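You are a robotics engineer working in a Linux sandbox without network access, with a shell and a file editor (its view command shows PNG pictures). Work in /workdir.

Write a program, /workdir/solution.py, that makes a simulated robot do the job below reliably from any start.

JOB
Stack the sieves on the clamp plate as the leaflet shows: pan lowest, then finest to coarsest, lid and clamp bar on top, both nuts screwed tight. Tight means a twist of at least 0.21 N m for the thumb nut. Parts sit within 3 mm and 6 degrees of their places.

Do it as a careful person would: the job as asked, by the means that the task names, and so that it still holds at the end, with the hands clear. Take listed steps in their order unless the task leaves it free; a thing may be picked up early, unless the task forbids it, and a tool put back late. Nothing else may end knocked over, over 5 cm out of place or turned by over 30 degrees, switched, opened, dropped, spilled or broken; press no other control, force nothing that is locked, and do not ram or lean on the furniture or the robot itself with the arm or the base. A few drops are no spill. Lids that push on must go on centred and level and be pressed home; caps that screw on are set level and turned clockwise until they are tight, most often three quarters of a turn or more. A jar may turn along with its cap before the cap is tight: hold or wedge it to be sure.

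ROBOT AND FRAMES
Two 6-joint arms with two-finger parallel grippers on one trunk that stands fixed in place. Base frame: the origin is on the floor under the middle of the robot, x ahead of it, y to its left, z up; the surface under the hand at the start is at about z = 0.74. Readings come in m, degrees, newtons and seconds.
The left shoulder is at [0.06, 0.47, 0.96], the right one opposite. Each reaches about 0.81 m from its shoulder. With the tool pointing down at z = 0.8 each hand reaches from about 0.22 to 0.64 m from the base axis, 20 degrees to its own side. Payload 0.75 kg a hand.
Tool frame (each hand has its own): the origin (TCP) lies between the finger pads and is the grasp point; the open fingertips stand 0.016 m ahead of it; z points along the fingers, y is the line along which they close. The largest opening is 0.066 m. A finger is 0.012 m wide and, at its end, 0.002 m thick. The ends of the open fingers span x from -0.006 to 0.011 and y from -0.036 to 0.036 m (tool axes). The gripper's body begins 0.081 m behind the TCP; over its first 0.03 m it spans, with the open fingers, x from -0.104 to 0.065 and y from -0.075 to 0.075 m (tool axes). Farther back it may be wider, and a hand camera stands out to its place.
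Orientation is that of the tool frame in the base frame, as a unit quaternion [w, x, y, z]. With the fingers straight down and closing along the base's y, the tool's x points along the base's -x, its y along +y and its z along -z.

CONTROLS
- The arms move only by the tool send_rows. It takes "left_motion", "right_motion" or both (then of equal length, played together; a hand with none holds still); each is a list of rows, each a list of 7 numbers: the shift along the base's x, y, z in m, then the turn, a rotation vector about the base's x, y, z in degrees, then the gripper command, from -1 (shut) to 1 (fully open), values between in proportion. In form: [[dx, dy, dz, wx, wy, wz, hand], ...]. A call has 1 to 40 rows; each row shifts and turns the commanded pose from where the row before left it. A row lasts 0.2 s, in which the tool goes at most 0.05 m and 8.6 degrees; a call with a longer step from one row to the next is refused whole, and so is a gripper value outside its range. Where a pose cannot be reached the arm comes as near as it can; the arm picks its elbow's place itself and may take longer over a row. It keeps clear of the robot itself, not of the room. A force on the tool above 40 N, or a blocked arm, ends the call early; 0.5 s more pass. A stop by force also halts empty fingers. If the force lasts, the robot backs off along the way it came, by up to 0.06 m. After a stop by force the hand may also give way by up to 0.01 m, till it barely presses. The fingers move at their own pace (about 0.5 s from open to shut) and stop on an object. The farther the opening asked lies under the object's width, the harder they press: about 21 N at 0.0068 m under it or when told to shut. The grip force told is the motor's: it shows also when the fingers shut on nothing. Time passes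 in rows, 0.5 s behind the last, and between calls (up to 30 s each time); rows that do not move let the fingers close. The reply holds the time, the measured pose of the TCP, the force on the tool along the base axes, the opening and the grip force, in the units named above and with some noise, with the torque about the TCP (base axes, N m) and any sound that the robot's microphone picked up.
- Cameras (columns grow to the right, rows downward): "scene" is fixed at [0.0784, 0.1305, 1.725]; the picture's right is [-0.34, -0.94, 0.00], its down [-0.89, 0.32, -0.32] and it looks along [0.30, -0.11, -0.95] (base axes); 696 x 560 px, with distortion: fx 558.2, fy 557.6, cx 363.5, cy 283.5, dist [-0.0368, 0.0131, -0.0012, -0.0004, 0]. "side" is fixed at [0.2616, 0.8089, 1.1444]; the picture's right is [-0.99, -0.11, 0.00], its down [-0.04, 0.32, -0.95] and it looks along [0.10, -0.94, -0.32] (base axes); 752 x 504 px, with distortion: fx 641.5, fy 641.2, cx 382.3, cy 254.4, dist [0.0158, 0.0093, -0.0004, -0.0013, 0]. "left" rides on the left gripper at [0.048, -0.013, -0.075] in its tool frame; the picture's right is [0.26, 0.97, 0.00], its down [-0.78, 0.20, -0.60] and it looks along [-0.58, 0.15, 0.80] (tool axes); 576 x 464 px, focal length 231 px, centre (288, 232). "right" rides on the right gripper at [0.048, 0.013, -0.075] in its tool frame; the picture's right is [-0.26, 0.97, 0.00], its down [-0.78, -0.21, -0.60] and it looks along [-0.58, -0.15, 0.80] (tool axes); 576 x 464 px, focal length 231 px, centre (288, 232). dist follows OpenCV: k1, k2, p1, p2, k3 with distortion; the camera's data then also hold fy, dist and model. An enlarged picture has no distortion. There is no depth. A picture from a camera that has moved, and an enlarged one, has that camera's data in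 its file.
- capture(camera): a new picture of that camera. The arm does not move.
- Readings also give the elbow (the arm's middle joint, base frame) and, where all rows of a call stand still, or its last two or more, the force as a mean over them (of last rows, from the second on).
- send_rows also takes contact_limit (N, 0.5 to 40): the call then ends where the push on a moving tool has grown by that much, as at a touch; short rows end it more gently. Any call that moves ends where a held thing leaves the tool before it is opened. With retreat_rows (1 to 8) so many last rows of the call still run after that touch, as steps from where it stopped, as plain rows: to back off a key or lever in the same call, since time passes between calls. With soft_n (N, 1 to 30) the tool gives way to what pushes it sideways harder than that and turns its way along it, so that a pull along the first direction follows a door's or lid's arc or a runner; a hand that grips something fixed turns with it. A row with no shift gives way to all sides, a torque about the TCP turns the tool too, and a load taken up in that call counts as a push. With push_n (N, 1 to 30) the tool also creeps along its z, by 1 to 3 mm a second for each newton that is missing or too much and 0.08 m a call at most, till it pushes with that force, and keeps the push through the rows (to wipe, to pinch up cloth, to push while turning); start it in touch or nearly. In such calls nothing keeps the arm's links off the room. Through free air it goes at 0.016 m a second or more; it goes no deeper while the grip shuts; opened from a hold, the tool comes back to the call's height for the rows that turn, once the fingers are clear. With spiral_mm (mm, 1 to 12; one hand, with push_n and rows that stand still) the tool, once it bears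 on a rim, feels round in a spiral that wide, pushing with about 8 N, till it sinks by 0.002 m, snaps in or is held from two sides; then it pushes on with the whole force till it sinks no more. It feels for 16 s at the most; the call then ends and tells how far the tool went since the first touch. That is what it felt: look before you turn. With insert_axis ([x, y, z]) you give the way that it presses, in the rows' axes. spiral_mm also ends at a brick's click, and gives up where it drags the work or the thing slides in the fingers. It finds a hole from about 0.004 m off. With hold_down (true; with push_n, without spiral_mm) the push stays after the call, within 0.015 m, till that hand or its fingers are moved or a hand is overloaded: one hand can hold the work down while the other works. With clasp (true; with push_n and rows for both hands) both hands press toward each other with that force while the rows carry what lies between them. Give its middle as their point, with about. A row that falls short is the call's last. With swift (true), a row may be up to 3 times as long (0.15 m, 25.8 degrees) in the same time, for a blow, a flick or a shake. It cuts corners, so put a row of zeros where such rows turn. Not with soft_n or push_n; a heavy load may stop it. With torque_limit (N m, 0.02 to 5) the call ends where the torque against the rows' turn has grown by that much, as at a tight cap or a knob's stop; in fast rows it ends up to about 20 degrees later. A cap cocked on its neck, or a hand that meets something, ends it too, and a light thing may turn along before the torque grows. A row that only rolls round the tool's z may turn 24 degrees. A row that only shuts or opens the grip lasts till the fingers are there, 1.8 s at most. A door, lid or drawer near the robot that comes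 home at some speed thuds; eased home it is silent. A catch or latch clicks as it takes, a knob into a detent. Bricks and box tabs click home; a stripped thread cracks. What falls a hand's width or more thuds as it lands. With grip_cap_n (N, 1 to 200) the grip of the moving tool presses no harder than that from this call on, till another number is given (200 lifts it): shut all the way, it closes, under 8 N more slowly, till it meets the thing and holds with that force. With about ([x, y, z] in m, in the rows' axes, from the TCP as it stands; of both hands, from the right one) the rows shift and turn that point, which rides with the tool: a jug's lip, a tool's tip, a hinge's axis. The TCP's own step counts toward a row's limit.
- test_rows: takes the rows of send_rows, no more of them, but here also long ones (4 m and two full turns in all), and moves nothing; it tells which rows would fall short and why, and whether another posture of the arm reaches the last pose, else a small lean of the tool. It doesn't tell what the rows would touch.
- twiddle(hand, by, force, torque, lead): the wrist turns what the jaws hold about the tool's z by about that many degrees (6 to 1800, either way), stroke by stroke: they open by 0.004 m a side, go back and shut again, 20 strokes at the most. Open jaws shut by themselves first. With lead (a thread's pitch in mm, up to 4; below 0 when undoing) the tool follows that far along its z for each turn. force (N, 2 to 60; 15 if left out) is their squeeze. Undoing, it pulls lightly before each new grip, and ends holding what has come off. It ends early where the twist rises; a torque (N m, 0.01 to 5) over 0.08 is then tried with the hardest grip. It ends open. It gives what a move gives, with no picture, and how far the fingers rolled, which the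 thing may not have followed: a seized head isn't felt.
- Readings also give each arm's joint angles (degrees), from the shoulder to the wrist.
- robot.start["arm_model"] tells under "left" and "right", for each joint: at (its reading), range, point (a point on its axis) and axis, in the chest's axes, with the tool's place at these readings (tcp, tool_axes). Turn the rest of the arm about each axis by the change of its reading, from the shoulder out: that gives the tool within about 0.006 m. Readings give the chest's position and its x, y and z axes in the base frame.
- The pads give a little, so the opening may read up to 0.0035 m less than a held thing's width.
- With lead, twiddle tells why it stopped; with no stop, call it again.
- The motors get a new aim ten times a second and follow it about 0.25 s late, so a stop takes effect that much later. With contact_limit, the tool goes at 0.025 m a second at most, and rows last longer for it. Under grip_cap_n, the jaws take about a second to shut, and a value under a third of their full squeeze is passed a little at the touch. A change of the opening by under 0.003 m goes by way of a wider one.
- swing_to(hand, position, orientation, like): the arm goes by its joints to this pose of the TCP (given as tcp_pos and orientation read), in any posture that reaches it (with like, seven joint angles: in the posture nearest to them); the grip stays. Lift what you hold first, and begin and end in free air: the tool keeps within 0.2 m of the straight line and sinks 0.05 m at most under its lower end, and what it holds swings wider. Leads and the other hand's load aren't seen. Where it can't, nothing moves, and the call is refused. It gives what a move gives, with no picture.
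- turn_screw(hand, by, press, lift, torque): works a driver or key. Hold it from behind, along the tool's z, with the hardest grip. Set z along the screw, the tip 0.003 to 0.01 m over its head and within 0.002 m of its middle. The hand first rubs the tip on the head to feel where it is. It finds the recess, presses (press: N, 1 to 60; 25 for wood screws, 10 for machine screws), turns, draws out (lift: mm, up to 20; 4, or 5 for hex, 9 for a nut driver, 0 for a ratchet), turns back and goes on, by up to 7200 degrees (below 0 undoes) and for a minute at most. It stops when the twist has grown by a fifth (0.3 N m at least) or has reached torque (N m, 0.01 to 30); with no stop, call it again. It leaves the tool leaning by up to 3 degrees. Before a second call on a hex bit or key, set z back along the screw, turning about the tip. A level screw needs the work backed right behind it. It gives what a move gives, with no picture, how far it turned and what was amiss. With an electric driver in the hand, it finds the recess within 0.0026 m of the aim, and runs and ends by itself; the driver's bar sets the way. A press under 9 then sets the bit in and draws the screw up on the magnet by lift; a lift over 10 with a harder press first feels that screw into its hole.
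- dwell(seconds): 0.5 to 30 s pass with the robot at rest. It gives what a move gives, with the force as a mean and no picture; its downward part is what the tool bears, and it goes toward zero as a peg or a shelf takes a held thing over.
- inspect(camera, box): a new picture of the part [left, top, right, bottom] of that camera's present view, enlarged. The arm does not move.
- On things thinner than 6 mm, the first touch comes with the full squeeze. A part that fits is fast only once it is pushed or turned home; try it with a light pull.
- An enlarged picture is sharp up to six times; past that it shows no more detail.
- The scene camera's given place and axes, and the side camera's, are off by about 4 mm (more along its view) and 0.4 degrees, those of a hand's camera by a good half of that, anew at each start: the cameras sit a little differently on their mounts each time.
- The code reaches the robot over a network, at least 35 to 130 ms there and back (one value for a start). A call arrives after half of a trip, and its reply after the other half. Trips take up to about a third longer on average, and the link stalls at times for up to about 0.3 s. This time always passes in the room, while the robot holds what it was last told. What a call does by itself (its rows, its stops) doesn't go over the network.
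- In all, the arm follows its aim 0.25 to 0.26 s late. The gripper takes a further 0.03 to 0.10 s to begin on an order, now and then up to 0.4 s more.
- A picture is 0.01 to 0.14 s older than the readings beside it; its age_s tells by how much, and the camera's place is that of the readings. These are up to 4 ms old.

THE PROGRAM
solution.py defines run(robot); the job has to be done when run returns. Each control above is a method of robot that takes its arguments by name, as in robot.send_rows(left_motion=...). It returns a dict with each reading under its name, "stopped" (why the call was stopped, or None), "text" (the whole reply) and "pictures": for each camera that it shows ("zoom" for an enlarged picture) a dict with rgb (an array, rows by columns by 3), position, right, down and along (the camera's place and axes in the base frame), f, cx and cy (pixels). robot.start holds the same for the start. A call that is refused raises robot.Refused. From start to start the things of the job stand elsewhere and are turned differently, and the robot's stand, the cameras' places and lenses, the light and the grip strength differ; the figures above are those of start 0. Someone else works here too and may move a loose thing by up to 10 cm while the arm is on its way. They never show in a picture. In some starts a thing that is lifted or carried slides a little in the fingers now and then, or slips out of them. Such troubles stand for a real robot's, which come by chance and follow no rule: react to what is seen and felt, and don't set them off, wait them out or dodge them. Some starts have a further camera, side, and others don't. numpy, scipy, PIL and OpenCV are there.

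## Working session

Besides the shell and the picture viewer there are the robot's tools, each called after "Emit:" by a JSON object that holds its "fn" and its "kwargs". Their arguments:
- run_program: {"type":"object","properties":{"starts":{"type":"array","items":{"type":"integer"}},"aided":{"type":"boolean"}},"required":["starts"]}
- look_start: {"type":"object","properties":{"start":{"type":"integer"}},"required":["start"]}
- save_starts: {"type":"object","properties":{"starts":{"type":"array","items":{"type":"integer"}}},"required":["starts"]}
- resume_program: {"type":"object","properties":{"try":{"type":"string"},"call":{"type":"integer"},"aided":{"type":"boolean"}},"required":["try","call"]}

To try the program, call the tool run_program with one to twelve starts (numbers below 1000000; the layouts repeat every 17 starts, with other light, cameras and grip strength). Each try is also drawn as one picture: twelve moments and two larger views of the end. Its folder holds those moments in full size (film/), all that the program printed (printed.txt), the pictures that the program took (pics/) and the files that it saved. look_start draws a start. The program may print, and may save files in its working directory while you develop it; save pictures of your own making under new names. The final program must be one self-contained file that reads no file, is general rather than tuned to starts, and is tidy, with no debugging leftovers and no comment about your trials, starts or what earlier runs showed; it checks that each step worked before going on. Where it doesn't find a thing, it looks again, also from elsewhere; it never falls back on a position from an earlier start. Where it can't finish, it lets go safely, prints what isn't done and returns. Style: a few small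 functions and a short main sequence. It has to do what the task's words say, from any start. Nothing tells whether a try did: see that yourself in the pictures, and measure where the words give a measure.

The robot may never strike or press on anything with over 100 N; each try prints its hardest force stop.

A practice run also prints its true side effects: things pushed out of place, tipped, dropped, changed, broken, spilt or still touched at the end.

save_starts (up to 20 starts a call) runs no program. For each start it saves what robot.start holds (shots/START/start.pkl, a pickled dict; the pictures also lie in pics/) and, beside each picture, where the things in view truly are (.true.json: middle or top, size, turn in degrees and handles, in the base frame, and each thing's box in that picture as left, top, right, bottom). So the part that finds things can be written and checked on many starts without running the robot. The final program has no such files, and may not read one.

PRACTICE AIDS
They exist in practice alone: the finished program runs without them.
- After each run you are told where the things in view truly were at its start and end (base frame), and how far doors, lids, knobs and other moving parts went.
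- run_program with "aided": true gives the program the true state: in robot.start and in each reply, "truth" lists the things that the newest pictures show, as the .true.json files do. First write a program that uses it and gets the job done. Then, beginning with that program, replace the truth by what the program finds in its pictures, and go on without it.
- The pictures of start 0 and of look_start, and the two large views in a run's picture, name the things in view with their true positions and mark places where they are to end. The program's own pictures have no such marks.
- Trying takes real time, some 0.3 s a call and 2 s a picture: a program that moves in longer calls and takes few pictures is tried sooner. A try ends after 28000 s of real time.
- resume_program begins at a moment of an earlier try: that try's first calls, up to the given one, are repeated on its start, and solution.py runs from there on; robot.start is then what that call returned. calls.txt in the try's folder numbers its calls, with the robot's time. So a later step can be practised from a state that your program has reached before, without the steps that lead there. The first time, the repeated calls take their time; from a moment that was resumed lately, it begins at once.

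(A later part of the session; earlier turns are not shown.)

```bash
cd /workdir; cat > dump.py <<'E'
import json,pickle,glob,sys
for s in range(17):
    d=pickle.load(open(f'shots/{s}/start.pkl','rb'))
    print('==',s,list(d['pictures']),d['left_tcp_pos'],d['right_tcp_pos'],d['chest position'],d['arm_model']['left']['point'][1])
    for c in ('scene','side'):
        if c in d['pictures']:
            p=d['pictures'][c];print('  ',c,p['position'],p['along'],p['f'],p['rgb'].shape)
    p=d['pictures']['left'];print('  ',p['f'],p['rgb'].shape)
    T={}
    for f in glob.glob(f'shots/{s}/pics/*.true.json'):
        for t in json.load(open(f))['things']:
            T[(t['name'],tuple(t['centre']))]=t
    for k in sorted(T):
        t=T[k];print('   ',t['name'],t['centre'],t['size'],t['yaw'],t['tilt'],t['foot_top_z'])
E
python3 dump.py
```

```text
== 0 ['scene', 'right', 'left', 'side'] [0.2802, 0.0688, 1.0536] [0.3865, -0.2778, 1.053] [-0.0001, 0.0, 0.96] [0.06, 0.47, 0.0]
   scene [0.0784 0.1305 1.725 ] [ 0.3037 -0.1094 -0.9465] 558.2 (560, 696, 3)
   side [0.2616 0.8089 1.1444] [ 0.1042 -0.9412 -0.3214] 641.5 (504, 752, 3)
   230.7 (464, 576, 3)
    clamp bar [0.362, -0.045, 0.763] [0.136, 0.036, 0.008] -90.0 0 [0.759, 0.767]
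    coarse sieve [0.558, -0.238, 0.766] [0.076, 0.076, 0.032] -85.0 0 [0.75, 0.782]
    coarsest sieve [0.489, 0.137, 0.766] [0.076, 0.076, 0.032] -165.0 0 [0.75, 0.782]
    fine sieve [0.372, -0.185, 0.766] [0.076, 0.076, 0.032] -90.0 0 [0.75, 0.782]
    finest sieve [0.464, -0.305, 0.766] [0.076, 0.076, 0.032] 178.0 0 [0.75, 0.782]
    medium sieve [0.389, 0.273, 0.765] [0.076, 0.076, 0.032] -144.0 16 [0.735, 0.795]
    sieve clamp plate [0.487, -0.045, 0.851] [0.15, 0.1, 0.203] -90.0 0 [0.75, 0.953]
    sieve kit board [0.457, -0.045, 0.749] [0.62, 0.29, 0.019] -90.0 0 [0.74, 0.759]
    sieve lid [0.525, 0.257, 0.764] [0.076, 0.076, 0.028] -17.0 0 [0.75, 0.778]
    sieve pan [0.299, 0.137, 0.764] [0.076, 0.076, 0.032] 143.0 13 [0.735, 0.792]
    thumb nut [0.269, -0.231, 0.748] [0.03, 0.029, 0.017] 54.0 0 [0.74, 0.757]
    thumb nut [0.28, -0.287, 0.748] [0.03, 0.029, 0.017] -66.0 0 [0.74, 0.757]
== 1 ['scene', 'right', 'left', 'side'] [0.3392, 0.0946, 0.9711] [0.3192, -0.1501, 1.06] [0.0001, -0.0, 0.9601] [0.06, 0.47, 0.0]
   scene [ 0.6253 -0.197   2.1159] [-0.1325  0.1162 -0.9844] 746.1 (560, 696, 3)
   side [0.112  0.7055 1.2186] [ 0.3764 -0.8354 -0.4007] 651.3 (504, 752, 3)
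   230.7 (464, 576, 3)
    clamp bar [0.362, -0.045, 0.763] [0.136, 0.036, 0.008] -90.0 0 [0.759, 0.767]
    coarse sieve [0.519, -0.209, 0.766] [0.076, 0.076, 0.032] 57.0 0 [0.75, 0.782]
    coarsest sieve [0.542, 0.091, 0.766] [0.076, 0.076, 0.032] 17.0 0 [0.75, 0.782]
    fine sieve [0.391, -0.194, 0.766] [0.076, 0.076, 0.032] 78.0 0 [0.75, 0.782]
    finest sieve [0.553, -0.327, 0.766] [0.076, 0.076, 0.032] -142.0 0 [0.75, 0.782]
    medium sieve [0.294, 0.087, 0.763] [0.076, 0.076, 0.032] 73.0 12 [0.737, 0.789]
    sieve clamp plate [0.487, -0.045, 0.851] [0.15, 0.1, 0.203] -90.0 0 [0.75, 0.953]
    sieve kit board [0.457, -0.045, 0.749] [0.62, 0.29, 0.019] -90.0 0 [0.74, 0.759]
    sieve leaflet [0.745, 0.034, 0.873] [0.42, 0.193, 0.265] -82.0 0 [0.74, 1.005]
    sieve lid [0.507, 0.247, 0.764] [0.076, 0.076, 0.028] 17.0 0 [0.75, 0.778]
    sieve pan [0.413, 0.101, 0.766] [0.076, 0.076, 0.032] -26.0 0 [0.75, 0.782]
    thumb nut [0.3, -0.22, 0.75] [0.03, 0.029, 0.017] 153.0 15 [0.737, 0.764]
    thumb nut [0.406, -0.38, 0.748] [0.03, 0.029, 0.017] 46.0 0 [0.74, 0.757]
== 2 ['scene', 'right', 'left', 'side'] [0.344, 0.237, 1.0633] [0.3353, -0.1072, 1.0102] [0.0, -0.0001, 0.9598] [0.06, 0.47, 0.0]
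   scene [ 0.0563 -0.0538  2.0807] [ 0.2814  0.0318 -0.9591] 746.1 (560, 696, 3)
   side [-0.2594  0.4073  1.2477] [ 0.7725 -0.4792 -0.4167] 666.4 (504, 752, 3)
   230.7 (464, 576, 3)
    clamp bar [0.362, 0.005, 0.763] [0.136, 0.036, 0.008] -90.0 0 [0.759, 0.767]
    coarse sieve [0.56, -0.14, 0.766] [0.076, 0.076, 0.032] -111.0 0 [0.75, 0.782]
    coarsest sieve [0.487, 0.145, 0.766] [0.076, 0.076, 0.032] -90.0 0 [0.75, 0.782]
    fine sieve [0.372, -0.135, 0.766] [0.076, 0.076, 0.032] -90.0 0 [0.75, 0.782]
    finest sieve [0.483, -0.328, 0.762] [0.076, 0.076, 0.032] 179.0 11 [0.739, 0.785]
    medium sieve [0.385, 0.293, 0.766] [0.076, 0.076, 0.032] -14.0 0 [0.75, 0.782]
    sieve clamp plate [0.487, 0.005, 0.851] [0.15, 0.1, 0.203] -90.0 0 [0.75, 0.953]
    sieve kit board [0.457, 0.005, 0.749] [0.62, 0.29, 0.019] -90.0 0 [0.74, 0.759]
    sieve lid [0.522, 0.305, 0.764] [0.076, 0.076, 0.028] 144.0 0 [0.75, 0.778]
    sieve pan [0.372, 0.145, 0.766] [0.076, 0.076, 0.032] -90.0 0 [0.75, 0.782]
    thumb nut [0.277, -0.197, 0.748] [0.03, 0.029, 0.017] -43.0 0 [0.74, 0.757]
    thumb nut [0.289, 0.085, 0.748] [0.03, 0.029, 0.017] 63.0 0 [0.74, 0.757]
== 3 ['scene', 'right', 'left', 'side'] [0.3369, 0.1038, 1.0082] [0.3237, -0.1408, 1.0396] [0.0001, -0.0, 0.9598] [0.06, 0.47, 0.0]
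   scene [ 0.1078 -0.0051  2.135 ] [ 0.256  -0.0175 -0.9665] 746.1 (560, 696, 3)
   side [0.0971 0.8104 1.0827] [ 0.4701 -0.8498 -0.2383] 672.7 (504, 752, 3)
   230.7 (464, 576, 3)
    clamp bar [0.412, 0.005, 0.763] [0.136, 0.036, 0.008] -90.0 0 [0.759, 0.767]
    coarse sieve [0.369, -0.317, 0.764] [0.076, 0.076, 0.032] -174.0 14 [0.738, 0.789]
    coarsest sieve [0.626, 0.146, 0.766] [0.076, 0.076, 0.032] 25.0 0 [0.75, 0.782]
    fine sieve [0.578, -0.146, 0.766] [0.076, 0.076, 0.032] -76.0 0 [0.75, 0.782]
    finest sieve [0.514, -0.271, 0.766] [0.076, 0.076, 0.032] -49.0 0 [0.75, 0.782]
    medium sieve [0.395, 0.293, 0.766] [0.076, 0.076, 0.032] -54.0 0 [0.75, 0.782]
    sieve clamp plate [0.537, 0.005, 0.851] [0.15, 0.1, 0.203] -90.0 0 [0.75, 0.953]
    sieve kit board [0.507, 0.005, 0.749] [0.62, 0.29, 0.019] -90.0 0 [0.74, 0.759]
    sieve lid [0.623, 0.3, 0.764] [0.076, 0.076, 0.028] 108.0 0 [0.75, 0.778]
    sieve pan [0.507, 0.222, 0.766] [0.076, 0.076, 0.032] 80.0 0 [0.75, 0.782]
    thumb nut [0.345, 0.002, 0.748] [0.03, 0.029, 0.017] 96.0 0 [0.74, 0.757]
    thumb nut [0.35, -0.111, 0.75] [0.03, 0.029, 0.017] 174.0 15 [0.738, 0.763]
== 4 ['scene', 'right', 'left', 'side'] [0.3276, 0.132, 1.0149] [0.3127, -0.1643, 1.0904] [-0.0001, -0.0001, 0.9598] [0.06, 0.47, 0.0]
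   scene [0.2607 0.2392 1.7521] [ 0.1387 -0.2381 -0.9613] 575.9 (560, 696, 3)
   side [0.2677 0.8239 1.1633] [ 0.2261 -0.9108 -0.3455] 632.7 (504, 752, 3)
   230.7 (464, 576, 3)
    clamp bar [0.412, 0.005, 0.763] [0.136, 0.036, 0.008] -90.0 0 [0.759, 0.767]
    coarse sieve [0.621, -0.14, 0.766] [0.076, 0.076, 0.032] -105.0 0 [0.75, 0.782]
    coarsest sieve [0.557, 0.184, 0.766] [0.076, 0.076, 0.032] -175.0 0 [0.75, 0.782]
    fine sieve [0.354, -0.271, 0.765] [0.076, 0.076, 0.032] 36.0 15 [0.735, 0.794]
    finest sieve [0.537, -0.245, 0.766] [0.076, 0.076, 0.032] -90.0 0 [0.75, 0.782]
    medium sieve [0.335, 0.269, 0.762] [0.076, 0.076, 0.032] -151.0 10 [0.737, 0.787]
    sieve clamp plate [0.537, 0.005, 0.851] [0.15, 0.1, 0.203] -90.0 0 [0.75, 0.953]
    sieve kit board [0.507, 0.005, 0.749] [0.62, 0.29, 0.019] -90.0 0 [0.74, 0.759]
    sieve lid [0.596, 0.312, 0.764] [0.076, 0.076, 0.028] 97.0 0 [0.75, 0.779]
    sieve pan [0.422, 0.145, 0.766] [0.076, 0.076, 0.032] -90.0 0 [0.75, 0.782]
    thumb nut [0.332, -0.112, 0.748] [0.03, 0.029, 0.017] -178.0 0 [0.74, 0.757]
    thumb nut [0.494, -0.334, 0.748] [0.03, 0.029, 0.017] 13.0 0 [0.74, 0.757]
== 5 ['scene', 'right', 'left', 'side'] [0.3258, 0.1361, 1.0506] [0.309, -0.1719, 1.0558] [-0.0, -0.0001, 0.9599] [0.06, 0.47, 0.0]
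   scene [ 0.1452 -0.2563  1.727 ] [ 0.285   0.2322 -0.93  ] 549.2 (560, 696, 3)
   side [0.0578 0.6926 1.1974] [ 0.469  -0.7726 -0.428 ] 672.7 (504, 752, 3)
   230.7 (464, 576, 3)
    clamp bar [0.362, -0.045, 0.763] [0.136, 0.036, 0.008] -90.0 0 [0.759, 0.767]
    coarse sieve [0.487, -0.185, 0.766] [0.076, 0.076, 0.032] -90.0 0 [0.75, 0.782]
    coarsest sieve [0.495, 0.1, 0.766] [0.076, 0.076, 0.032] -108.0 0 [0.75, 0.782]
    fine sieve [0.356, -0.227, 0.766] [0.076, 0.076, 0.032] 42.0 0 [0.75, 0.782]
    finest sieve [0.396, -0.35, 0.766] [0.076, 0.076, 0.032] -174.0 0 [0.75, 0.782]
    medium sieve [0.355, 0.237, 0.766] [0.076, 0.076, 0.032] 117.0 0 [0.75, 0.782]
    sieve clamp plate [0.487, -0.045, 0.851] [0.15, 0.1, 0.203] -90.0 0 [0.75, 0.953]
    sieve kit board [0.457, -0.045, 0.749] [0.62, 0.29, 0.019] -90.0 0 [0.74, 0.759]
    sieve lid [0.581, 0.235, 0.764] [0.076, 0.076, 0.028] 104.0 0 [0.75, 0.778]
    sieve pan [0.372, 0.095, 0.766] [0.076, 0.076, 0.032] -90.0 0 [0.75, 0.782]
    thumb nut [0.3, -0.043, 0.75] [0.03, 0.029, 0.017] -24.0 15 [0.737, 0.764]
    thumb nut [0.562, -0.297, 0.758] [0.03, 0.029, 0.017] 114.0 0 [0.75, 0.767]
== 6 ['scene', 'right', 'left', 'side'] [0.3442, 0.0739, 0.9706] [0.35, -0.228, 1.0092] [-0.0001, -0.0001, 0.9599] [0.06, 0.47, 0.0]
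   scene [0.2906 0.2729 1.777 ] [ 0.1337 -0.2793 -0.9509] 582.5 (560, 696, 3)
   side [0.3412 0.8404 1.0789] [ 0.1051 -0.9658 -0.237 ] 672.7 (504, 752, 3)
   230.7 (464, 576, 3)
    clamp bar [0.412, -0.045, 0.763] [0.136, 0.036, 0.008] -90.0 0 [0.759, 0.767]
    coarse sieve [0.526, -0.231, 0.766] [0.076, 0.076, 0.032] 92.0 0 [0.75, 0.782]
    coarsest sieve [0.552, 0.126, 0.766] [0.076, 0.076, 0.032] -73.0 0 [0.75, 0.782]
    fine sieve [0.393, -0.233, 0.766] [0.076, 0.076, 0.032] 42.0 0 [0.75, 0.782]
    finest sieve [0.572, -0.386, 0.761] [0.076, 0.076, 0.032] -127.0 9 [0.737, 0.786]
    medium sieve [0.365, 0.28, 0.763] [0.076, 0.076, 0.032] 163.0 13 [0.737, 0.79]
    sieve clamp plate [0.537, -0.045, 0.851] [0.15, 0.1, 0.203] -90.0 0 [0.75, 0.953]
    sieve kit board [0.507, -0.045, 0.749] [0.62, 0.29, 0.019] -90.0 0 [0.74, 0.759]
    sieve lid [0.499, 0.239, 0.764] [0.076, 0.076, 0.028] -178.0 0 [0.75, 0.778]
    sieve pan [0.377, 0.098, 0.766] [0.076, 0.076, 0.032] 137.0 0 [0.75, 0.782]
    thumb nut [0.365, -0.35, 0.758] [0.03, 0.029, 0.017] 22.0 0 [0.75, 0.767]
    thumb nut [0.431, -0.324, 0.758] [0.03, 0.029, 0.017] 31.0 0 [0.75, 0.767]
== 7 ['scene', 'right', 'left', 'side'] [0.3908, 0.144, 0.9711] [0.3861, -0.1561, 0.9715] [-0.0001, 0.0, 0.96] [0.06, 0.47, 0.0]
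   scene [0.0835 0.1427 2.1301] [ 0.2485 -0.0672 -0.9663] 746.1 (560, 696, 3)
   side [0.0745 0.7979 1.1651] [ 0.4719 -0.8143 -0.338 ] 649.5 (504, 752, 3)
   230.7 (464, 576, 3)
    clamp bar [0.412, 0.005, 0.763] [0.136, 0.036, 0.008] -90.0 0 [0.759, 0.767]
    coarse sieve [0.614, -0.295, 0.766] [0.076, 0.076, 0.032] 163.0 0 [0.75, 0.782]
    coarsest sieve [0.612, 0.217, 0.766] [0.076, 0.076, 0.032] 176.0 0 [0.75, 0.782]
    fine sieve [0.422, -0.135, 0.766] [0.076, 0.076, 0.032] -90.0 0 [0.75, 0.782]
    finest sieve [0.504, -0.352, 0.756] [0.076, 0.076, 0.032] -165.0 0 [0.74, 0.772]
    medium sieve [0.437, 0.337, 0.762] [0.076, 0.076, 0.032] 118.0 11 [0.737, 0.788]
    sieve clamp plate [0.537, 0.005, 0.851] [0.15, 0.1, 0.203] -90.0 0 [0.75, 0.953]
    sieve kit board [0.507, 0.005, 0.749] [0.62, 0.29, 0.019] -90.0 0 [0.74, 0.759]
    sieve leaflet [0.805, 0.03, 0.873] [0.42, 0.193, 0.265] -95.0 0 [0.74, 1.005]
    sieve lid [0.557, 0.325, 0.762] [0.076, 0.076, 0.028] -90.0 15 [0.739, 0.786]
    sieve pan [0.343, 0.21, 0.763] [0.076, 0.076, 0.032] 134.0 12 [0.736, 0.789]
    thumb nut [0.312, -0.142, 0.748] [0.03, 0.029, 0.017] -64.0 0 [0.74, 0.757]
    thumb nut [0.412, -0.251, 0.758] [0.03, 0.029, 0.017] 8.0 0 [0.75, 0.767]
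== 8 ['scene', 'right', 'left', 'side'] [0.3255, 0.1361, 1.0225] [0.3162, -0.1573, 1.083] [-0.0001, 0.0001, 0.96] [0.06, 0.47, 0.0]
   scene [ 0.5813 -0.3742  2.1295] [-0.1325  0.2388 -0.962 ] 713.7 (560, 696, 3)
   side [-0.3562  1.3235  1.5814] [ 0.4354 -0.7985 -0.4157] 672.7 (504, 752, 3)
   230.7 (464, 576, 3)
    clamp bar [0.412, 0.005, 0.763] [0.136, 0.036, 0.008] -90.0 0 [0.759, 0.767]
    coarse sieve [0.367, -0.157, 0.766] [0.076, 0.076, 0.032] -26.0 0 [0.75, 0.782]
    coarsest sieve [0.558, 0.199, 0.766] [0.076, 0.076, 0.032] -179.0 0 [0.75, 0.782]
    fine sieve [0.346, -0.269, 0.763] [0.076, 0.076, 0.032] -7.0 12 [0.738, 0.788]
    finest sieve [0.555, -0.334, 0.762] [0.076, 0.076, 0.032] -147.0 9 [0.737, 0.786]
    medium sieve [0.417, 0.269, 0.766] [0.076, 0.076, 0.032] 83.0 0 [0.75, 0.782]
    sieve clamp plate [0.537, 0.005, 0.851] [0.15, 0.1, 0.203] -90.0 0 [0.75, 0.953]
    sieve kit board [0.507, 0.005, 0.749] [0.62, 0.29, 0.019] -90.0 0 [0.74, 0.759]
    sieve lid [0.542, 0.31, 0.764] [0.076, 0.076, 0.028] -124.0 0 [0.75, 0.778]
    sieve pan [0.375, 0.146, 0.766] [0.076, 0.076, 0.032] 142.0 0 [0.75, 0.782]
    thumb nut [0.539, -0.134, 0.758] [0.03, 0.029, 0.017] 135.0 0 [0.75, 0.767]
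    thumb nut [0.608, -0.245, 0.758] [0.03, 0.029, 0.017] -111.0 0 [0.75, 0.767]
== 9 ['scene', 'right', 'left', 'side'] [0.342, 0.0848, 1.0113] [0.3528, -0.2233, 1.0435] [-0.0, -0.0, 0.9599] [0.06, 0.47, 0.0]
   scene [ 0.2273 -0.3546  1.741 ] [ 0.2388  0.3053 -0.9218] 608.3 (560, 696, 3)
   side [-0.2513  0.4351  1.1915] [ 0.7128 -0.5969 -0.3684] 625.6 (504, 752, 3)
   230.7 (464, 576, 3)
    clamp bar [0.362, -0.045, 0.763] [0.136, 0.036, 0.008] -90.0 0 [0.759, 0.767]
    coarse sieve [0.451, -0.221, 0.766] [0.076, 0.076, 0.032] -114.0 0 [0.75, 0.782]
    coarsest sieve [0.522, 0.112, 0.766] [0.076, 0.076, 0.032] 142.0 0 [0.75, 0.782]
    fine sieve [0.366, -0.345, 0.766] [0.076, 0.076, 0.032] -16.0 0 [0.75, 0.782]
    finest sieve [0.496, -0.386, 0.761] [0.076, 0.076, 0.032] -43.0 9 [0.737, 0.786]
    medium sieve [0.333, 0.225, 0.766] [0.076, 0.076, 0.032] -18.0 0 [0.75, 0.782]
    sieve clamp plate [0.487, -0.045, 0.851] [0.15, 0.1, 0.203] -90.0 0 [0.75, 0.953]
    sieve kit board [0.457, -0.045, 0.749] [0.62, 0.29, 0.019] -90.0 0 [0.74, 0.759]
    sieve lid [0.516, 0.234, 0.764] [0.076, 0.076, 0.028] 73.0 0 [0.75, 0.778]
    sieve pan [0.403, 0.1, 0.766] [0.076, 0.076, 0.032] -18.0 0 [0.75, 0.782]
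    thumb nut [0.303, -0.075, 0.753] [0.03, 0.029, 0.017] 114.0 47 [0.732, 0.774]
    thumb nut [0.572, -0.268, 0.758] [0.03, 0.029, 0.017] 91.0 0 [0.75, 0.767]
== 10 ['scene', 'right', 'left', 'side'] [0.3333, 0.1158, 1.0469] [0.3128, -0.1644, 1.0382] [-0.0002, 0.0001, 0.96] [0.06, 0.47, 0.0]
   scene [ 0.5823 -0.0149  2.1582] [-0.1695  0.0112 -0.9855] 746.1 (560, 696, 3)
   side [-0.0423  1.0729  1.3565] [ 0.3333 -0.8587 -0.3894] 672.7 (504, 752, 3)
   230.7 (464, 576, 3)
    clamp bar [0.362, -0.045, 0.763] [0.136, 0.036, 0.008] -90.0 0 [0.759, 0.767]
    coarse sieve [0.54, -0.192, 0.766] [0.076, 0.076, 0.032] 28.0 0 [0.75, 0.782]
    coarsest sieve [0.52, 0.171, 0.766] [0.076, 0.076, 0.032] -135.0 0 [0.75, 0.782]
    fine sieve [0.303, -0.18, 0.764] [0.076, 0.076, 0.032] 28.0 15 [0.735, 0.794]
    finest sieve [0.537, -0.32, 0.766] [0.076, 0.076, 0.032] -135.0 0 [0.75, 0.782]
    medium sieve [0.331, 0.201, 0.766] [0.076, 0.076, 0.032] -113.0 0 [0.75, 0.782]
    sieve clamp plate [0.487, -0.045, 0.851] [0.15, 0.1, 0.203] -90.0 0 [0.75, 0.953]
    sieve kit board [0.457, -0.045, 0.749] [0.62, 0.29, 0.019] -90.0 0 [0.74, 0.759]
    sieve lid [0.546, 0.286, 0.76] [0.076, 0.076, 0.028] 169.0 11 [0.738, 0.783]
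    sieve pan [0.4, 0.091, 0.766] [0.076, 0.076, 0.032] -14.0 0 [0.75, 0.782]
    thumb nut [0.301, -0.281, 0.751] [0.03, 0.029, 0.017] 114.0 17 [0.737, 0.764]
    thumb nut [0.37, -0.353, 0.758] [0.03, 0.029, 0.017] -4.0 0 [0.75, 0.767]
== 11 ['scene', 'right', 'left', 'side'] [0.3471, 0.0607, 0.9998] [0.2958, -0.1925, 1.0889] [-0.0001, 0.0001, 0.9599] [0.06, 0.47, 0.0]
   scene [0.1433 0.0656 1.7865] [ 0.2364 -0.0488 -0.9704] 611.7 (560, 696, 3)
   side [0.8991 0.6072 1.2357] [-0.6053 -0.6688 -0.4318] 636.8 (504, 752, 3)
   230.7 (464, 576, 3)
    clamp bar [0.362, -0.045, 0.763] [0.136, 0.036, 0.008] -90.0 0 [0.759, 0.767]
    coarse sieve [0.583, -0.215, 0.766] [0.076, 0.076, 0.032] 2.0 0 [0.75, 0.782]
    coarsest sieve [0.554, 0.096, 0.766] [0.076, 0.076, 0.032] 28.0 0 [0.75, 0.782]
    fine sieve [0.321, -0.183, 0.766] [0.076, 0.076, 0.032] 89.0 0 [0.75, 0.782]
    finest sieve [0.509, -0.323, 0.766] [0.076, 0.076, 0.032] -118.0 0 [0.75, 0.782]
    medium sieve [0.332, 0.204, 0.766] [0.076, 0.076, 0.032] 1.0 0 [0.75, 0.782]
    sieve clamp plate [0.487, -0.045, 0.851] [0.15, 0.1, 0.203] -90.0 0 [0.75, 0.953]
    sieve kit board [0.457, -0.045, 0.749] [0.62, 0.29, 0.019] -90.0 0 [0.74, 0.759]
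    sieve leaflet [0.746, 0.023, 0.873] [0.42, 0.193, 0.265] -90.0 0 [0.74, 1.005]
    sieve lid [0.484, 0.301, 0.756] [0.076, 0.076, 0.028] -172.0 3 [0.739, 0.772]
    sieve pan [0.319, 0.093, 0.766] [0.076, 0.076, 0.032] -145.0 0 [0.75, 0.783]
    thumb nut [0.323, -0.367, 0.75] [0.03, 0.029, 0.017] -155.0 15 [0.737, 0.764]
    thumb nut [0.412, -0.209, 0.758] [0.03, 0.029, 0.017] -20.0 0 [0.75, 0.767]
== 12 ['scene', 'right', 'left', 'side'] [0.3475, 0.0532, 0.9698] [0.4764, -0.3557, 1.0089] [-0.0001, 0.0, 0.9599] [0.06, 0.47, 0.0]
   scene [ 0.0751 -0.1486  2.1388] [ 0.2541  0.0067 -0.9672] 746.1 (560, 696, 3)
   side [0.4229 0.735  1.0627] [ 0.0087 -0.9783 -0.207 ] 630.7 (504, 752, 3)
   230.7 (464, 576, 3)
    clamp bar [0.412, -0.145, 0.763] [0.136, 0.036, 0.008] -90.0 0 [0.759, 0.767]
    coarse sieve [0.632, -0.289, 0.766] [0.076, 0.076, 0.032] -174.0 0 [0.75, 0.782]
    coarsest sieve [0.584, 0.042, 0.766] [0.076, 0.076, 0.032] 106.0 0 [0.75, 0.782]
    fine sieve [0.343, -0.373, 0.763] [0.076, 0.076, 0.032] -14.0 12 [0.738, 0.788]
    finest sieve [0.543, -0.423, 0.766] [0.076, 0.076, 0.032] 101.0 0 [0.75, 0.782]
    medium sieve [0.409, 0.134, 0.766] [0.076, 0.076, 0.032] -100.0 0 [0.75, 0.782]
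    sieve clamp plate [0.537, -0.145, 0.851] [0.15, 0.1, 0.203] -90.0 0 [0.75, 0.953]
    sieve kit board [0.507, -0.145, 0.749] [0.62, 0.29, 0.019] -90.0 0 [0.74, 0.759]
    sieve lid [0.581, 0.146, 0.764] [0.076, 0.076, 0.028] 171.0 0 [0.75, 0.778]
    sieve pan [0.343, -0.004, 0.763] [0.076, 0.076, 0.032] 141.0 12 [0.736, 0.789]
    thumb nut [0.325, -0.208, 0.748] [0.03, 0.029, 0.017] -76.0 0 [0.74, 0.757]
    thumb nut [0.457, -0.481, 0.748] [0.03, 0.029, 0.017] 164.0 0 [0.74, 0.757]
== 13 ['scene', 'right', 'left', 'side'] [0.287, -0.0129, 0.9697] [0.3176, -0.2717, 1.0862] [-0.0002, 0.0001, 0.9601] [0.06, 0.47, 0.0]
   scene [ 0.1186 -0.2138  2.1406] [ 0.1879  0.0825 -0.9787] 745.7 (560, 696, 3)
   side [0.0883 0.6792 1.2486] [ 0.4264 -0.8014 -0.4194] 663.5 (504, 752, 3)
   230.7 (464, 576, 3)
    clamp bar [0.412, -0.095, 0.763] [0.136, 0.036, 0.008] -90.0 0 [0.759, 0.767]
    coarse sieve [0.368, -0.425, 0.763] [0.076, 0.076, 0.032] -158.0 11 [0.737, 0.788]
    coarsest sieve [0.548, 0.057, 0.766] [0.076, 0.076, 0.032] -99.0 0 [0.75, 0.782]
    fine sieve [0.476, -0.411, 0.765] [0.076, 0.076, 0.032] 89.0 16 [0.738, 0.792]
    finest sieve [0.629, -0.246, 0.766] [0.076, 0.076, 0.032] -91.0 0 [0.75, 0.782]
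    medium sieve [0.375, 0.149, 0.766] [0.076, 0.076, 0.032] -124.0 0 [0.75, 0.782]
    sieve clamp plate [0.537, -0.095, 0.851] [0.15, 0.1, 0.203] -90.0 0 [0.75, 0.953]
    sieve kit board [0.507, -0.095, 0.749] [0.62, 0.29, 0.019] -90.0 0 [0.74, 0.759]
    sieve lid [0.52, 0.236, 0.76] [0.076, 0.076, 0.028] -103.0 11 [0.738, 0.783]
    sieve pan [0.369, 0.027, 0.766] [0.076, 0.076, 0.032] -90.0 0 [0.75, 0.782]
    thumb nut [0.344, -0.272, 0.748] [0.03, 0.029, 0.017] -22.0 0 [0.74, 0.757]
    thumb nut [0.571, -0.416, 0.751] [0.03, 0.029, 0.017] -172.0 16 [0.738, 0.763]
== 14 ['scene', 'right', 'left', 'side'] [0.3439, 0.0774, 0.9926] [0.361, -0.209, 1.0505] [-0.0, -0.0, 0.9599] [0.06, 0.47, 0.0]
   scene [ 0.3129 -0.0611  1.7792] [ 0.1028  0.0162 -0.9946] 540.5 (560, 696, 3)
   side [0.1578 1.067  1.2743] [ 0.2587 -0.9057 -0.3359] 672.7 (504, 752, 3)
   230.7 (464, 576, 3)
    clamp bar [0.412, 0.005, 0.763] [0.136, 0.036, 0.008] -90.0 0 [0.759, 0.767]
    coarse sieve [0.336, -0.129, 0.762] [0.076, 0.076, 0.032] 113.0 10 [0.737, 0.787]
    coarsest sieve [0.437, 0.151, 0.766] [0.076, 0.076, 0.032] 169.0 0 [0.75, 0.782]
    fine sieve [0.449, -0.361, 0.756] [0.076, 0.076, 0.032] -130.0 0 [0.74, 0.772]
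    finest sieve [0.621, -0.229, 0.766] [0.076, 0.076, 0.032] -10.0 0 [0.75, 0.782]
    medium sieve [0.453, 0.259, 0.766] [0.076, 0.076, 0.032] -176.0 0 [0.75, 0.782]
    sieve clamp plate [0.537, 0.005, 0.851] [0.15, 0.1, 0.203] -90.0 0 [0.75, 0.953]
    sieve kit board [0.507, 0.005, 0.749] [0.62, 0.29, 0.019] -90.0 0 [0.74, 0.759]
    sieve lid [0.555, 0.255, 0.764] [0.076, 0.076, 0.028] -94.0 0 [0.75, 0.778]
    sieve pan [0.461, -0.152, 0.766] [0.076, 0.076, 0.032] -61.0 0 [0.75, 0.782]
    thumb nut [0.537, -0.337, 0.748] [0.03, 0.029, 0.017] -97.0 0 [0.74, 0.757]
    thumb nut [0.598, -0.122, 0.758] [0.03, 0.029, 0.017] 140.0 0 [0.75, 0.767]
== 15 ['scene', 'right', 'left', 'side'] [0.3706, 0.191, 0.9922] [0.262, -0.1215, 1.0692] [0.0, 0.0001, 0.96] [0.06, 0.47, 0.0]
   scene [ 0.1509 -0.2501  1.7703] [ 0.2304  0.2748 -0.9335] 582.5 (560, 696, 3)
   side [0.0616 0.7908 1.1277] [ 0.3351 -0.8875 -0.3164] 672.7 (504, 752, 3)
   230.7 (464, 576, 3)
    clamp bar [0.362, 0.005, 0.763] [0.136, 0.036, 0.008] -90.0 0 [0.759, 0.767]
    coarse sieve [0.329, -0.341, 0.758] [0.076, 0.076, 0.032] 98.0 3 [0.739, 0.776]
    coarsest sieve [0.436, 0.158, 0.766] [0.076, 0.076, 0.032] -90.0 0 [0.75, 0.782]
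    fine sieve [0.372, -0.135, 0.766] [0.076, 0.076, 0.032] -90.0 0 [0.75, 0.782]
    finest sieve [0.529, -0.311, 0.765] [0.076, 0.076, 0.032] 32.0 17 [0.735, 0.796]
    medium sieve [0.415, 0.277, 0.766] [0.076, 0.076, 0.032] -150.0 0 [0.75, 0.782]
    sieve clamp plate [0.487, 0.005, 0.851] [0.15, 0.1, 0.203] -90.0 0 [0.75, 0.953]
    sieve kit board [0.457, 0.005, 0.749] [0.62, 0.29, 0.019] -90.0 0 [0.74, 0.759]
    sieve leaflet [0.728, -0.023, 0.873] [0.42, 0.193, 0.265] -86.0 0 [0.74, 1.005]
    sieve lid [0.539, 0.267, 0.764] [0.076, 0.076, 0.028] -35.0 0 [0.75, 0.778]
    sieve pan [0.291, 0.161, 0.762] [0.076, 0.076, 0.032] 90.0 11 [0.739, 0.786]
    thumb nut [0.276, -0.005, 0.748] [0.03, 0.029, 0.017] 3.0 0 [0.74, 0.757]
    thumb nut [0.427, -0.333, 0.748] [0.03, 0.029, 0.017] 78.0 0 [0.74, 0.757]
== 16 ['scene', 'right', 'left', 'side'] [0.2767, 0.0832, 1.0568] [0.3638, -0.2042, 1.0307] [0.0001, -0.0001, 0.96] [0.06, 0.47, 0.0]
   scene [0.2284 0.1011 1.7972] [ 0.2014 -0.0771 -0.9765] 643.8 (560, 696, 3)
   side [0.2405 0.8295 1.2306] [ 0.1763 -0.8891 -0.4225] 622.3 (504, 752, 3)
   230.7 (464, 576, 3)
    clamp bar [0.362, 0.005, 0.763] [0.136, 0.036, 0.008] -90.0 0 [0.759, 0.767]
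    coarse sieve [0.446, -0.145, 0.766] [0.076, 0.076, 0.032] 167.0 0 [0.75, 0.782]
    coarsest sieve [0.487, 0.145, 0.766] [0.076, 0.076, 0.032] -90.0 0 [0.75, 0.782]
    fine sieve [0.332, -0.155, 0.766] [0.076, 0.076, 0.032] -57.0 0 [0.75, 0.782]
    finest sieve [0.553, -0.274, 0.766] [0.076, 0.076, 0.032] 28.0 0 [0.75, 0.782]
    medium sieve [0.299, 0.288, 0.764] [0.076, 0.076, 0.032] 49.0 13 [0.735, 0.792]
    sieve clamp plate [0.487, 0.005, 0.851] [0.15, 0.1, 0.203] -90.0 0 [0.75, 0.953]
    sieve kit board [0.457, 0.005, 0.749] [0.62, 0.29, 0.019] -90.0 0 [0.74, 0.759]
    sieve lid [0.559, 0.322, 0.763] [0.076, 0.076, 0.028] -24.0 16 [0.735, 0.791]
    sieve pan [0.395, 0.16, 0.766] [0.076, 0.076, 0.032] -5.0 0 [0.75, 0.782]
    thumb nut [0.298, 0.025, 0.75] [0.03, 0.029, 0.017] 176.0 13 [0.738, 0.763]
    thumb nut [0.39, -0.335, 0.748] [0.03, 0.029, 0.017] -171.0 0 [0.74, 0.757]
```

```bash
cd /workdir; mkdir -p v; python3 -c "
import pickle,cv2,numpy as np
for k,rng in enumerate([range(0,6),range(6,12),range(12,17)]):
    ims=[]
    for s in rng:
        d=pickle.load(open(f'shots/{s}/start.pkl','rb'))
        im=cv2.resize(d['pictures']['scene']['rgb'],(640,512))[:,:,::-1].copy()
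        cv2.putText(im,str(s),(10,30),0,1,(0,0,255),2);ims.append(im)
    while len(ims)<6: ims.append(ims[0]*0)
    cv2.imwrite(f'v/m{k}.png',np.vstack([np.hstack(ims[:3]),np.hstack(ims[3:])]))
"
```

```text
(no output)
```

View /workdir/v/m0.png

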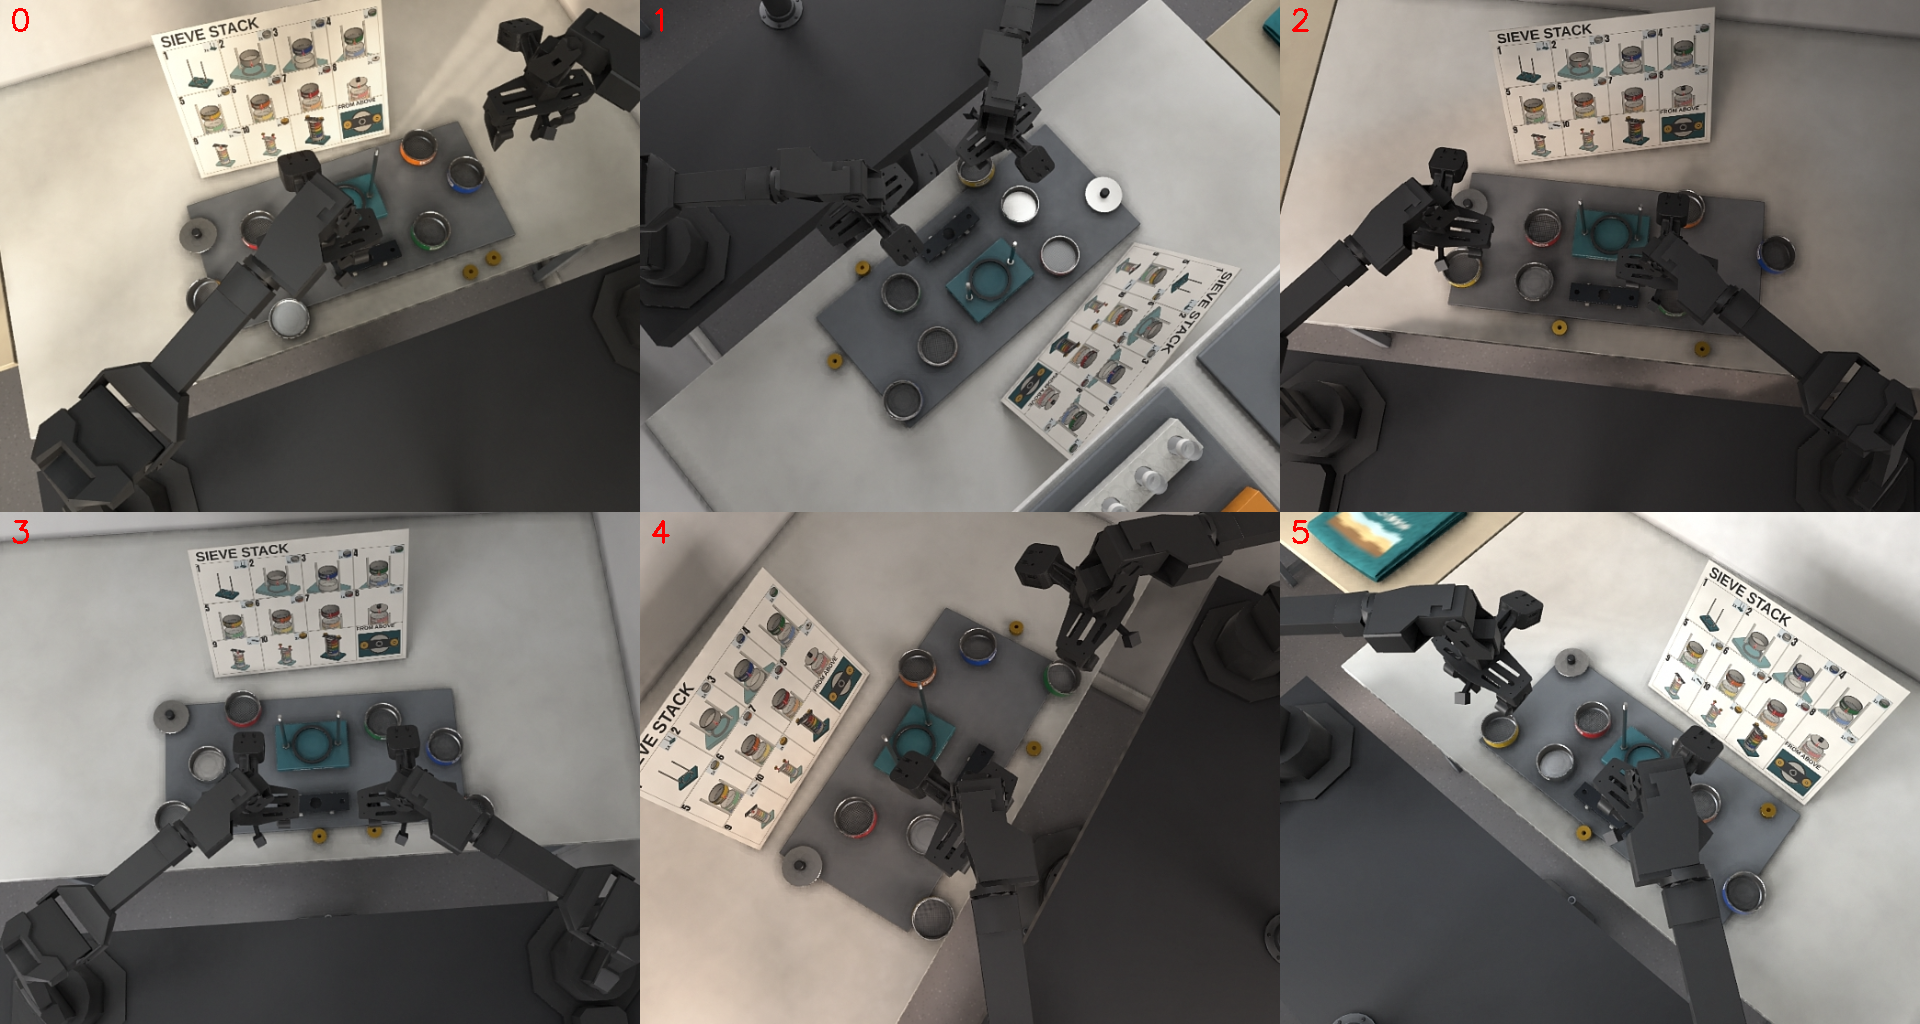

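```bash
cd /workdir; cat > solution.py <<'E'
import numpy as np, pickle, os, time
def proj(p,X):
    d=np.array(X)-p['position']; z=d@p['along']
    return np.array([p['cx']+p['f']*(d@p['right'])/z,p['cy']+p['f']*(d@p['down'])/z])
def run(robot):
    s=robot.start
    print(os.getcwd(), os.cpu_count())
    rows={}
    for h,g in (('left',[0.25,0.5,1.05]),('right',[0.25,-0.55,1.05])):
        d=(np.array(g)-s[h+'_tcp_pos'])/12
        rows[h+'_motion']=[[*d,0,0,0,1]]*12
    r=robot.send_rows(**rows)
    print(r['text'],r.keys(), r['pictures'].keys())
    out=[]
    r=robot.capture(camera='scene'); out.append(r); print(r['text'])
    T=r['truth']; print(T)
    sc=r['pictures']['scene']
    for b in ([160,0,430,200],[160,20,300,130],[290,0,430,110],[180,90,320,200],[290,70,430,180]):
        r=robot.inspect(camera='scene',box=b); out.append(r)
    print(r['text'],{k:(v if k!='rgb' else v.shape) for k,v in r['pictures']['zoom'].items()})
    for b in ([350,150,466,243],[340,230,456,323],[420,130,536,223],[190,210,306,303],[470,250,586,343]):
        out.append(robot.inspect(camera='scene',box=b))
    for b in ([230,160,355,244],[230,270,355,354],[330,250,455,334],[140,390,265,474],[250,400,375,484],[350,335,475,419],[190,325,315,409]):
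        out.append(robot.inspect(camera='side',box=b))
    pickle.dump(out,open('out.pkl','wb'))
E
```

```text
(no output)
```

Emit:
{"fn": "run_program", "kwargs": {"starts": [0], "aided": true}}

```text
start 0: the program ran to its end; ended at 4 s after 19 calls; force stops 0; side effects: none; picture: runs/002_start0/film.png
truly, at the start (base frame, m): sieve pan middle [0.299, 0.137, 0.764], turned 143.0 degrees; finest sieve middle [0.464, -0.305, 0.766], turned 178.0 degrees; fine sieve middle [0.372, -0.185, 0.766], turned -90.0 degrees; medium sieve middle [0.389, 0.273, 0.765], turned -144.0 degrees; coarse sieve middle [0.558, -0.238, 0.766], turned -85.0 degrees; coarsest sieve middle [0.489, 0.137, 0.766], turned -165.0 degrees; sieve lid middle [0.525, 0.257, 0.764], turned -17.0 degrees; clamp bar middle [0.362, -0.045, 0.763], turned -90.0 degrees; thumb nut middle [0.28, -0.287, 0.748], turned -66.0 degrees; thumb nut middle [0.269, -0.231, 0.748], turned 54.0 degrees; sieve clamp plate middle [0.487, -0.045, 0.851], turned -90.0 degrees; sieve kit board middle [0.457, -0.045, 0.749], turned -90.0 degrees
truly, at the end (base frame, m): sieve pan middle [0.299, 0.137, 0.764], turned 143.0 degrees; finest sieve middle [0.464, -0.305, 0.766], turned 178.0 degrees; fine sieve middle [0.372, -0.185, 0.766], turned -90.0 degrees; medium sieve middle [0.389, 0.273, 0.765], turned -144.0 degrees; coarse sieve middle [0.558, -0.238, 0.766], turned -85.0 degrees; coarsest sieve middle [0.489, 0.137, 0.766], turned -165.0 degrees; sieve lid middle [0.525, 0.257, 0.764], turned -17.0 degrees; clamp bar middle [0.362, -0.045, 0.763], turned -90.0 degrees; thumb nut middle [0.28, -0.287, 0.748], turned -66.0 degrees; thumb nut middle [0.269, -0.231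, 0.748], turned 54.0 degrees
248, -0.4326, 1.2534]
left joints allow a turn about the tool's z of: [160.0, -180.0]
right joints allow a turn about the tool's z of: [190.0, -150.0]
chest position: [-0.0001, 0.0, 0.96]
chest axes: [[1.0, 0.0, 0.0], [0.0, 1.0, 0.0], [0.0, 0.0, 1.0]] dict_keys(['stopped', 'text', 'time_s', 'left_tcp_pos', 'left_orientation', 'left_contact_force', 'left_moment', 'left_width', 'left_finger_force', 'left_joint angles', 'left_elbow', 'right_tcp_pos', 'right_orientation', 'right_contact_force', 'right_moment', 'right_width', 'right_finger_force', 'right_joint angles', 'right_elbow', "left joints allow a turn about the tool's z of", "right joints allow a turn about the tool's z of", 'chest position', 'chest axes', 'truth', 'pictures']) dict_keys([])
taken
[{'name': 'sieve pan', 'centre': [0.299, 0.137, 0.764], 'size': [0.076, 0.076, 0.032], 'yaw': 143.0, 'tilt': 13, 'foot_top_z': [0.735, 0.792]}, {'name': 'finest sieve', 'centre': [0.464, -0.305, 0.766], 'size': [0.076, 0.076, 0.032], 'yaw': 178.0, 'tilt': 0, 'foot_top_z': [0.75, 0.782]}, {'name': 'fine sieve', 'centre': [0.372, -0.185, 0.766], 'size': [0.076, 0.076, 0.032], 'yaw': -90.0, 'tilt': 0, 'foot_top_z': [0.75, 0.782]}, {'name': 'medium sieve', 'centre': [0.389, 0.273, 0.765], 'size': [0.076, 0.076, 0.032], 'yaw': -144.0, 'tilt': 16, 'foot_top_z': [0.735, 0.795]}, {'name': 'coarse sieve', 'centre': [0.558, -0.238, 0.766], 'size': [0.076, 0.076, 0.032], 'yaw': -85.0, 'tilt': 0, 'foot_top_z': [0.75, 0.782]}, {'name': 'coarsest sieve', 'centre': [0.489, 0.137, 0.766], 'size': [0.076, 0.076, 0.032], 'yaw': -165.0, 'tilt': 0, 'foot_top_z': [0.75, 0.782]}, {'name': 'sieve lid', 'centre': [0.525, 0.257, 0.764], 'size': [0.076, 0.076, 0.028], 'yaw': -17.0, 'tilt': 0, 'foot_top_z': [0.75, 0.778]},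 {'name': 'clamp bar', 'centre': [0.362, -0.045, 0.763], 'size': [0.136, 0.036, 0.008], 'yaw': -90.0, 'tilt': 0, 'foot_top_z': [0.759, 0.767]}, {'name': 'thumb nut', 'centre': [0.28, -0.287, 0.748], 'size': [0.03, 0.029, 0.017], 'yaw': -66.0, 'tilt': 0, 'foot_top_z': [0.74, 0.757]}, {'name': 'thumb nut', 'centre': [0.269, -0.231, 0.748], 'size': [0.03, 0.029, 0.017], 'yaw': 54.0, 'tilt': 0, 'foot_top_z': [0.74, 0.757]}]
4.95 times; it has an f, cx and cy of its own {'position': array([0.0784, 0.1305, 1.725 ]), 'right': array([-0.3388, -0.9408,  0.    ]), 'down': array([-0.8905,  0.3207, -0.3228]), 'along': array([ 0.3037, -0.1094, -0.9465]), 'f': 2762.5, 'cx': 365.1, 'cy': 1068.6, 'age_s': 0.086, 'rgb': (562, 696, 3)}
```

```bash
cd /workdir; ls runs/*; ls runs/002_start0/pics; head -c 2500 runs/002_start0/printed.txt; cat runs/002_start0/calls.txt | head
```

```text
calls.txt
film
film.png
out.pkl
pics
printed.txt
solution.py
000_left.json
000_left.png
000_right.json
000_right.png
000_scene.json
000_scene.png
000_side.json
000_side.png
002_scene.json
002_scene.png
003_zoom.json
003_zoom.png
004_zoom.json
004_zoom.png
005_zoom.json
005_zoom.png
006_zoom.json
006_zoom.png
007_zoom.json
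007_zoom.png
008_zoom.json
008_zoom.png
009_zoom.json
009_zoom.png
010_zoom.json
010_zoom.png
011_zoom.json
011_zoom.png
012_zoom.json
012_zoom.png
013_zoom.json
013_zoom.png
014_zoom.json
014_zoom.png
015_zoom.json
015_zoom.png
016_zoom.json
016_zoom.png
017_zoom.json
017_zoom.png
018_zoom.json
018_zoom.png
019_zoom.json
019_zoom.png
/workdir/runs/002_start0 2
time_s: 3.0
left_tcp_pos: [0.2501, 0.5016, 1.0578]
left_orientation: [-0.003, 0.001, 1.0, -0.002]
left_contact_force: [6.9, 1.4, 3.4]
left_moment: [0.05, -0.22, 0.0]
left_width: 0.0658
left_finger_force: 0.1
left_joint angles: [-9.6, -31.4, 0.0, 119.4, 0.2, 92.4, -9.8]
left_elbow: [-0.0446, 0.4501, 1.2473]
right_tcp_pos: [0.2503, -0.549, 1.0556]
right_orientation: [-0.003, -0.001, 1.0, 0.004]
right_contact_force: [7.0, -2.9, 2.2]
right_moment: [-0.07, -0.29, -0.03]
right_width: 0.0661
right_finger_force: 0.0
right_joint angles: [-22.8, -28.7, 0.0, 118.0, 0.3, 91.3, -23.0]
right_elbow: [-0.0248, -0.4326, 1.2534]
left joints allow a turn about the tool's z of: [160.0, -180.0]
right joints allow a turn about the tool's z of: [190.0, -150.0]
chest position: [-0.0001, 0.0, 0.96]
chest axes: [[1.0, 0.0, 0.0], [0.0, 1.0, 0.0], [0.0, 0.0, 1.0]] dict_keys(['stopped', 'text', 'time_s', 'left_tcp_pos', 'left_orientation', 'left_contact_force', 'left_moment', 'left_width', 'left_finger_force', 'left_joint angles', 'left_elbow', 'right_tcp_pos', 'right_orientation', 'right_contact_force', 'right_moment', 'right_width', 'right_finger_force', 'right_joint angles', 'right_elbow', "left joints allow a turn about the tool's z of", "right joints allow a turn about the tool's z of", 'chest position', 'chest axes', 'truth', 'pictures']) dict_keys([])
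taken
[{'name': 'sieve pan', 'centre': [0.299, 0.137, 0.764], 'size': [0.076, 0.076, 0.032], 'yaw': 143.0, 'tilt': 13, 'foot_top_z': [0.735, 0.792]}, {'name': 'finest sieve', 'centre': [0.464, -0.305, 0.766], 'size': [0.076, 0.076, 0.032], 'yaw': 178.0, 'tilt': 0, 'foot_top_z': [0.75, 0.782]}, {'name': 'fine sieve', 'centre': [0.372, -0.185, 0.766], 'size': [0.076, 0.076, 0.032], 'yaw': -90.0, 'tilt': 0, 'foot_top_z': [0.75, 0.782]}, {'name': 'medium sieve', 'centre': [0.389, 0.273, 0.765], 'size': [0.076, 0.076, 0.032], 'yaw': -144.0, 'tilt': 16, 'foot_top_z': [0.735, 0.795]}, {'name': 'coarse sieve', 'centre': [0.558, -0.238, 0.766], 'size': [0.076, 0.076, 0.032], 'yaw': -85.0, 'tilt': 0, 'foot_top_z': [0.75, 0.782]}, {'name': 'coarsest sieve', 'centre': [0.489, 0.137, 0.766], 'size': [0.076, 0.076, 0.032], 'yaw': -165.0, 'tilt': 0, 'foot_top_z': [0.75, 0.782]}, {'name': 'sieve lid', 'centre': [0.525, 0.257, 0.764], 'size': [0.076, 0.076, 0.028], 'yaw': -17.0, 'tilt': 0, 'foot_top_z': [0.75, 0.778]}, {'name': 'clamp bar', 'centre': [0.362, -0.045, 0.763], 'size': [0.136, 0.036, 0.008], 'yaw': -90.0, 't1 3.0 s send_rows
2 3.0 s capture
3 3.1 s inspect
4 3.2 s inspect
5 3.2 s inspect
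6 3.3 s inspect
7 3.3 s inspect
8 3.4 s inspect
9 3.5 s inspect
10 3.5 s inspect
```

```bash
cd /workdir; cat > mont.py <<'E'
import sys,cv2,numpy as np
# mont.py out cols width files...
out,cols,w=sys.argv[1],int(sys.argv[2]),int(sys.argv[3])
ims=[]
for f in sys.argv[4:]:
    im=cv2.imread(f); h=int(w*0.805)
    s=min(w/im.shape[1],h/im.shape[0]); im=cv2.resize(im,None,fx=s,fy=s,interpolation=cv2.INTER_AREA if s<1 else cv2.INTER_CUBIC)
    c=np.zeros((h,w,3),np.uint8); c[:im.shape[0],:im.shape[1]]=im[:h,:w]
    cv2.putText(c,f.split('/')[-1][:-4],(4,14),0,0.45,(0,255,255),1); ims.append(c)
while len(ims)%cols: ims.append(ims[0]*0)
cv2.imwrite(out,np.vstack([np.hstack(ims[i:i+cols]) for i in range(0,len(ims),cols)]))
E
P=runs/002_start0/pics; python3 mont.py v/a.png 2 696 $P/00[4-7]_zoom.png; python3 mont.py v/b.png 3 620 $P/00[289]_*.png $P/01[0-2]_zoom.png;  python3 mont.py v/c.png 3 620 $P/01[3-8]_zoom.png
```

```text
(no output)
```

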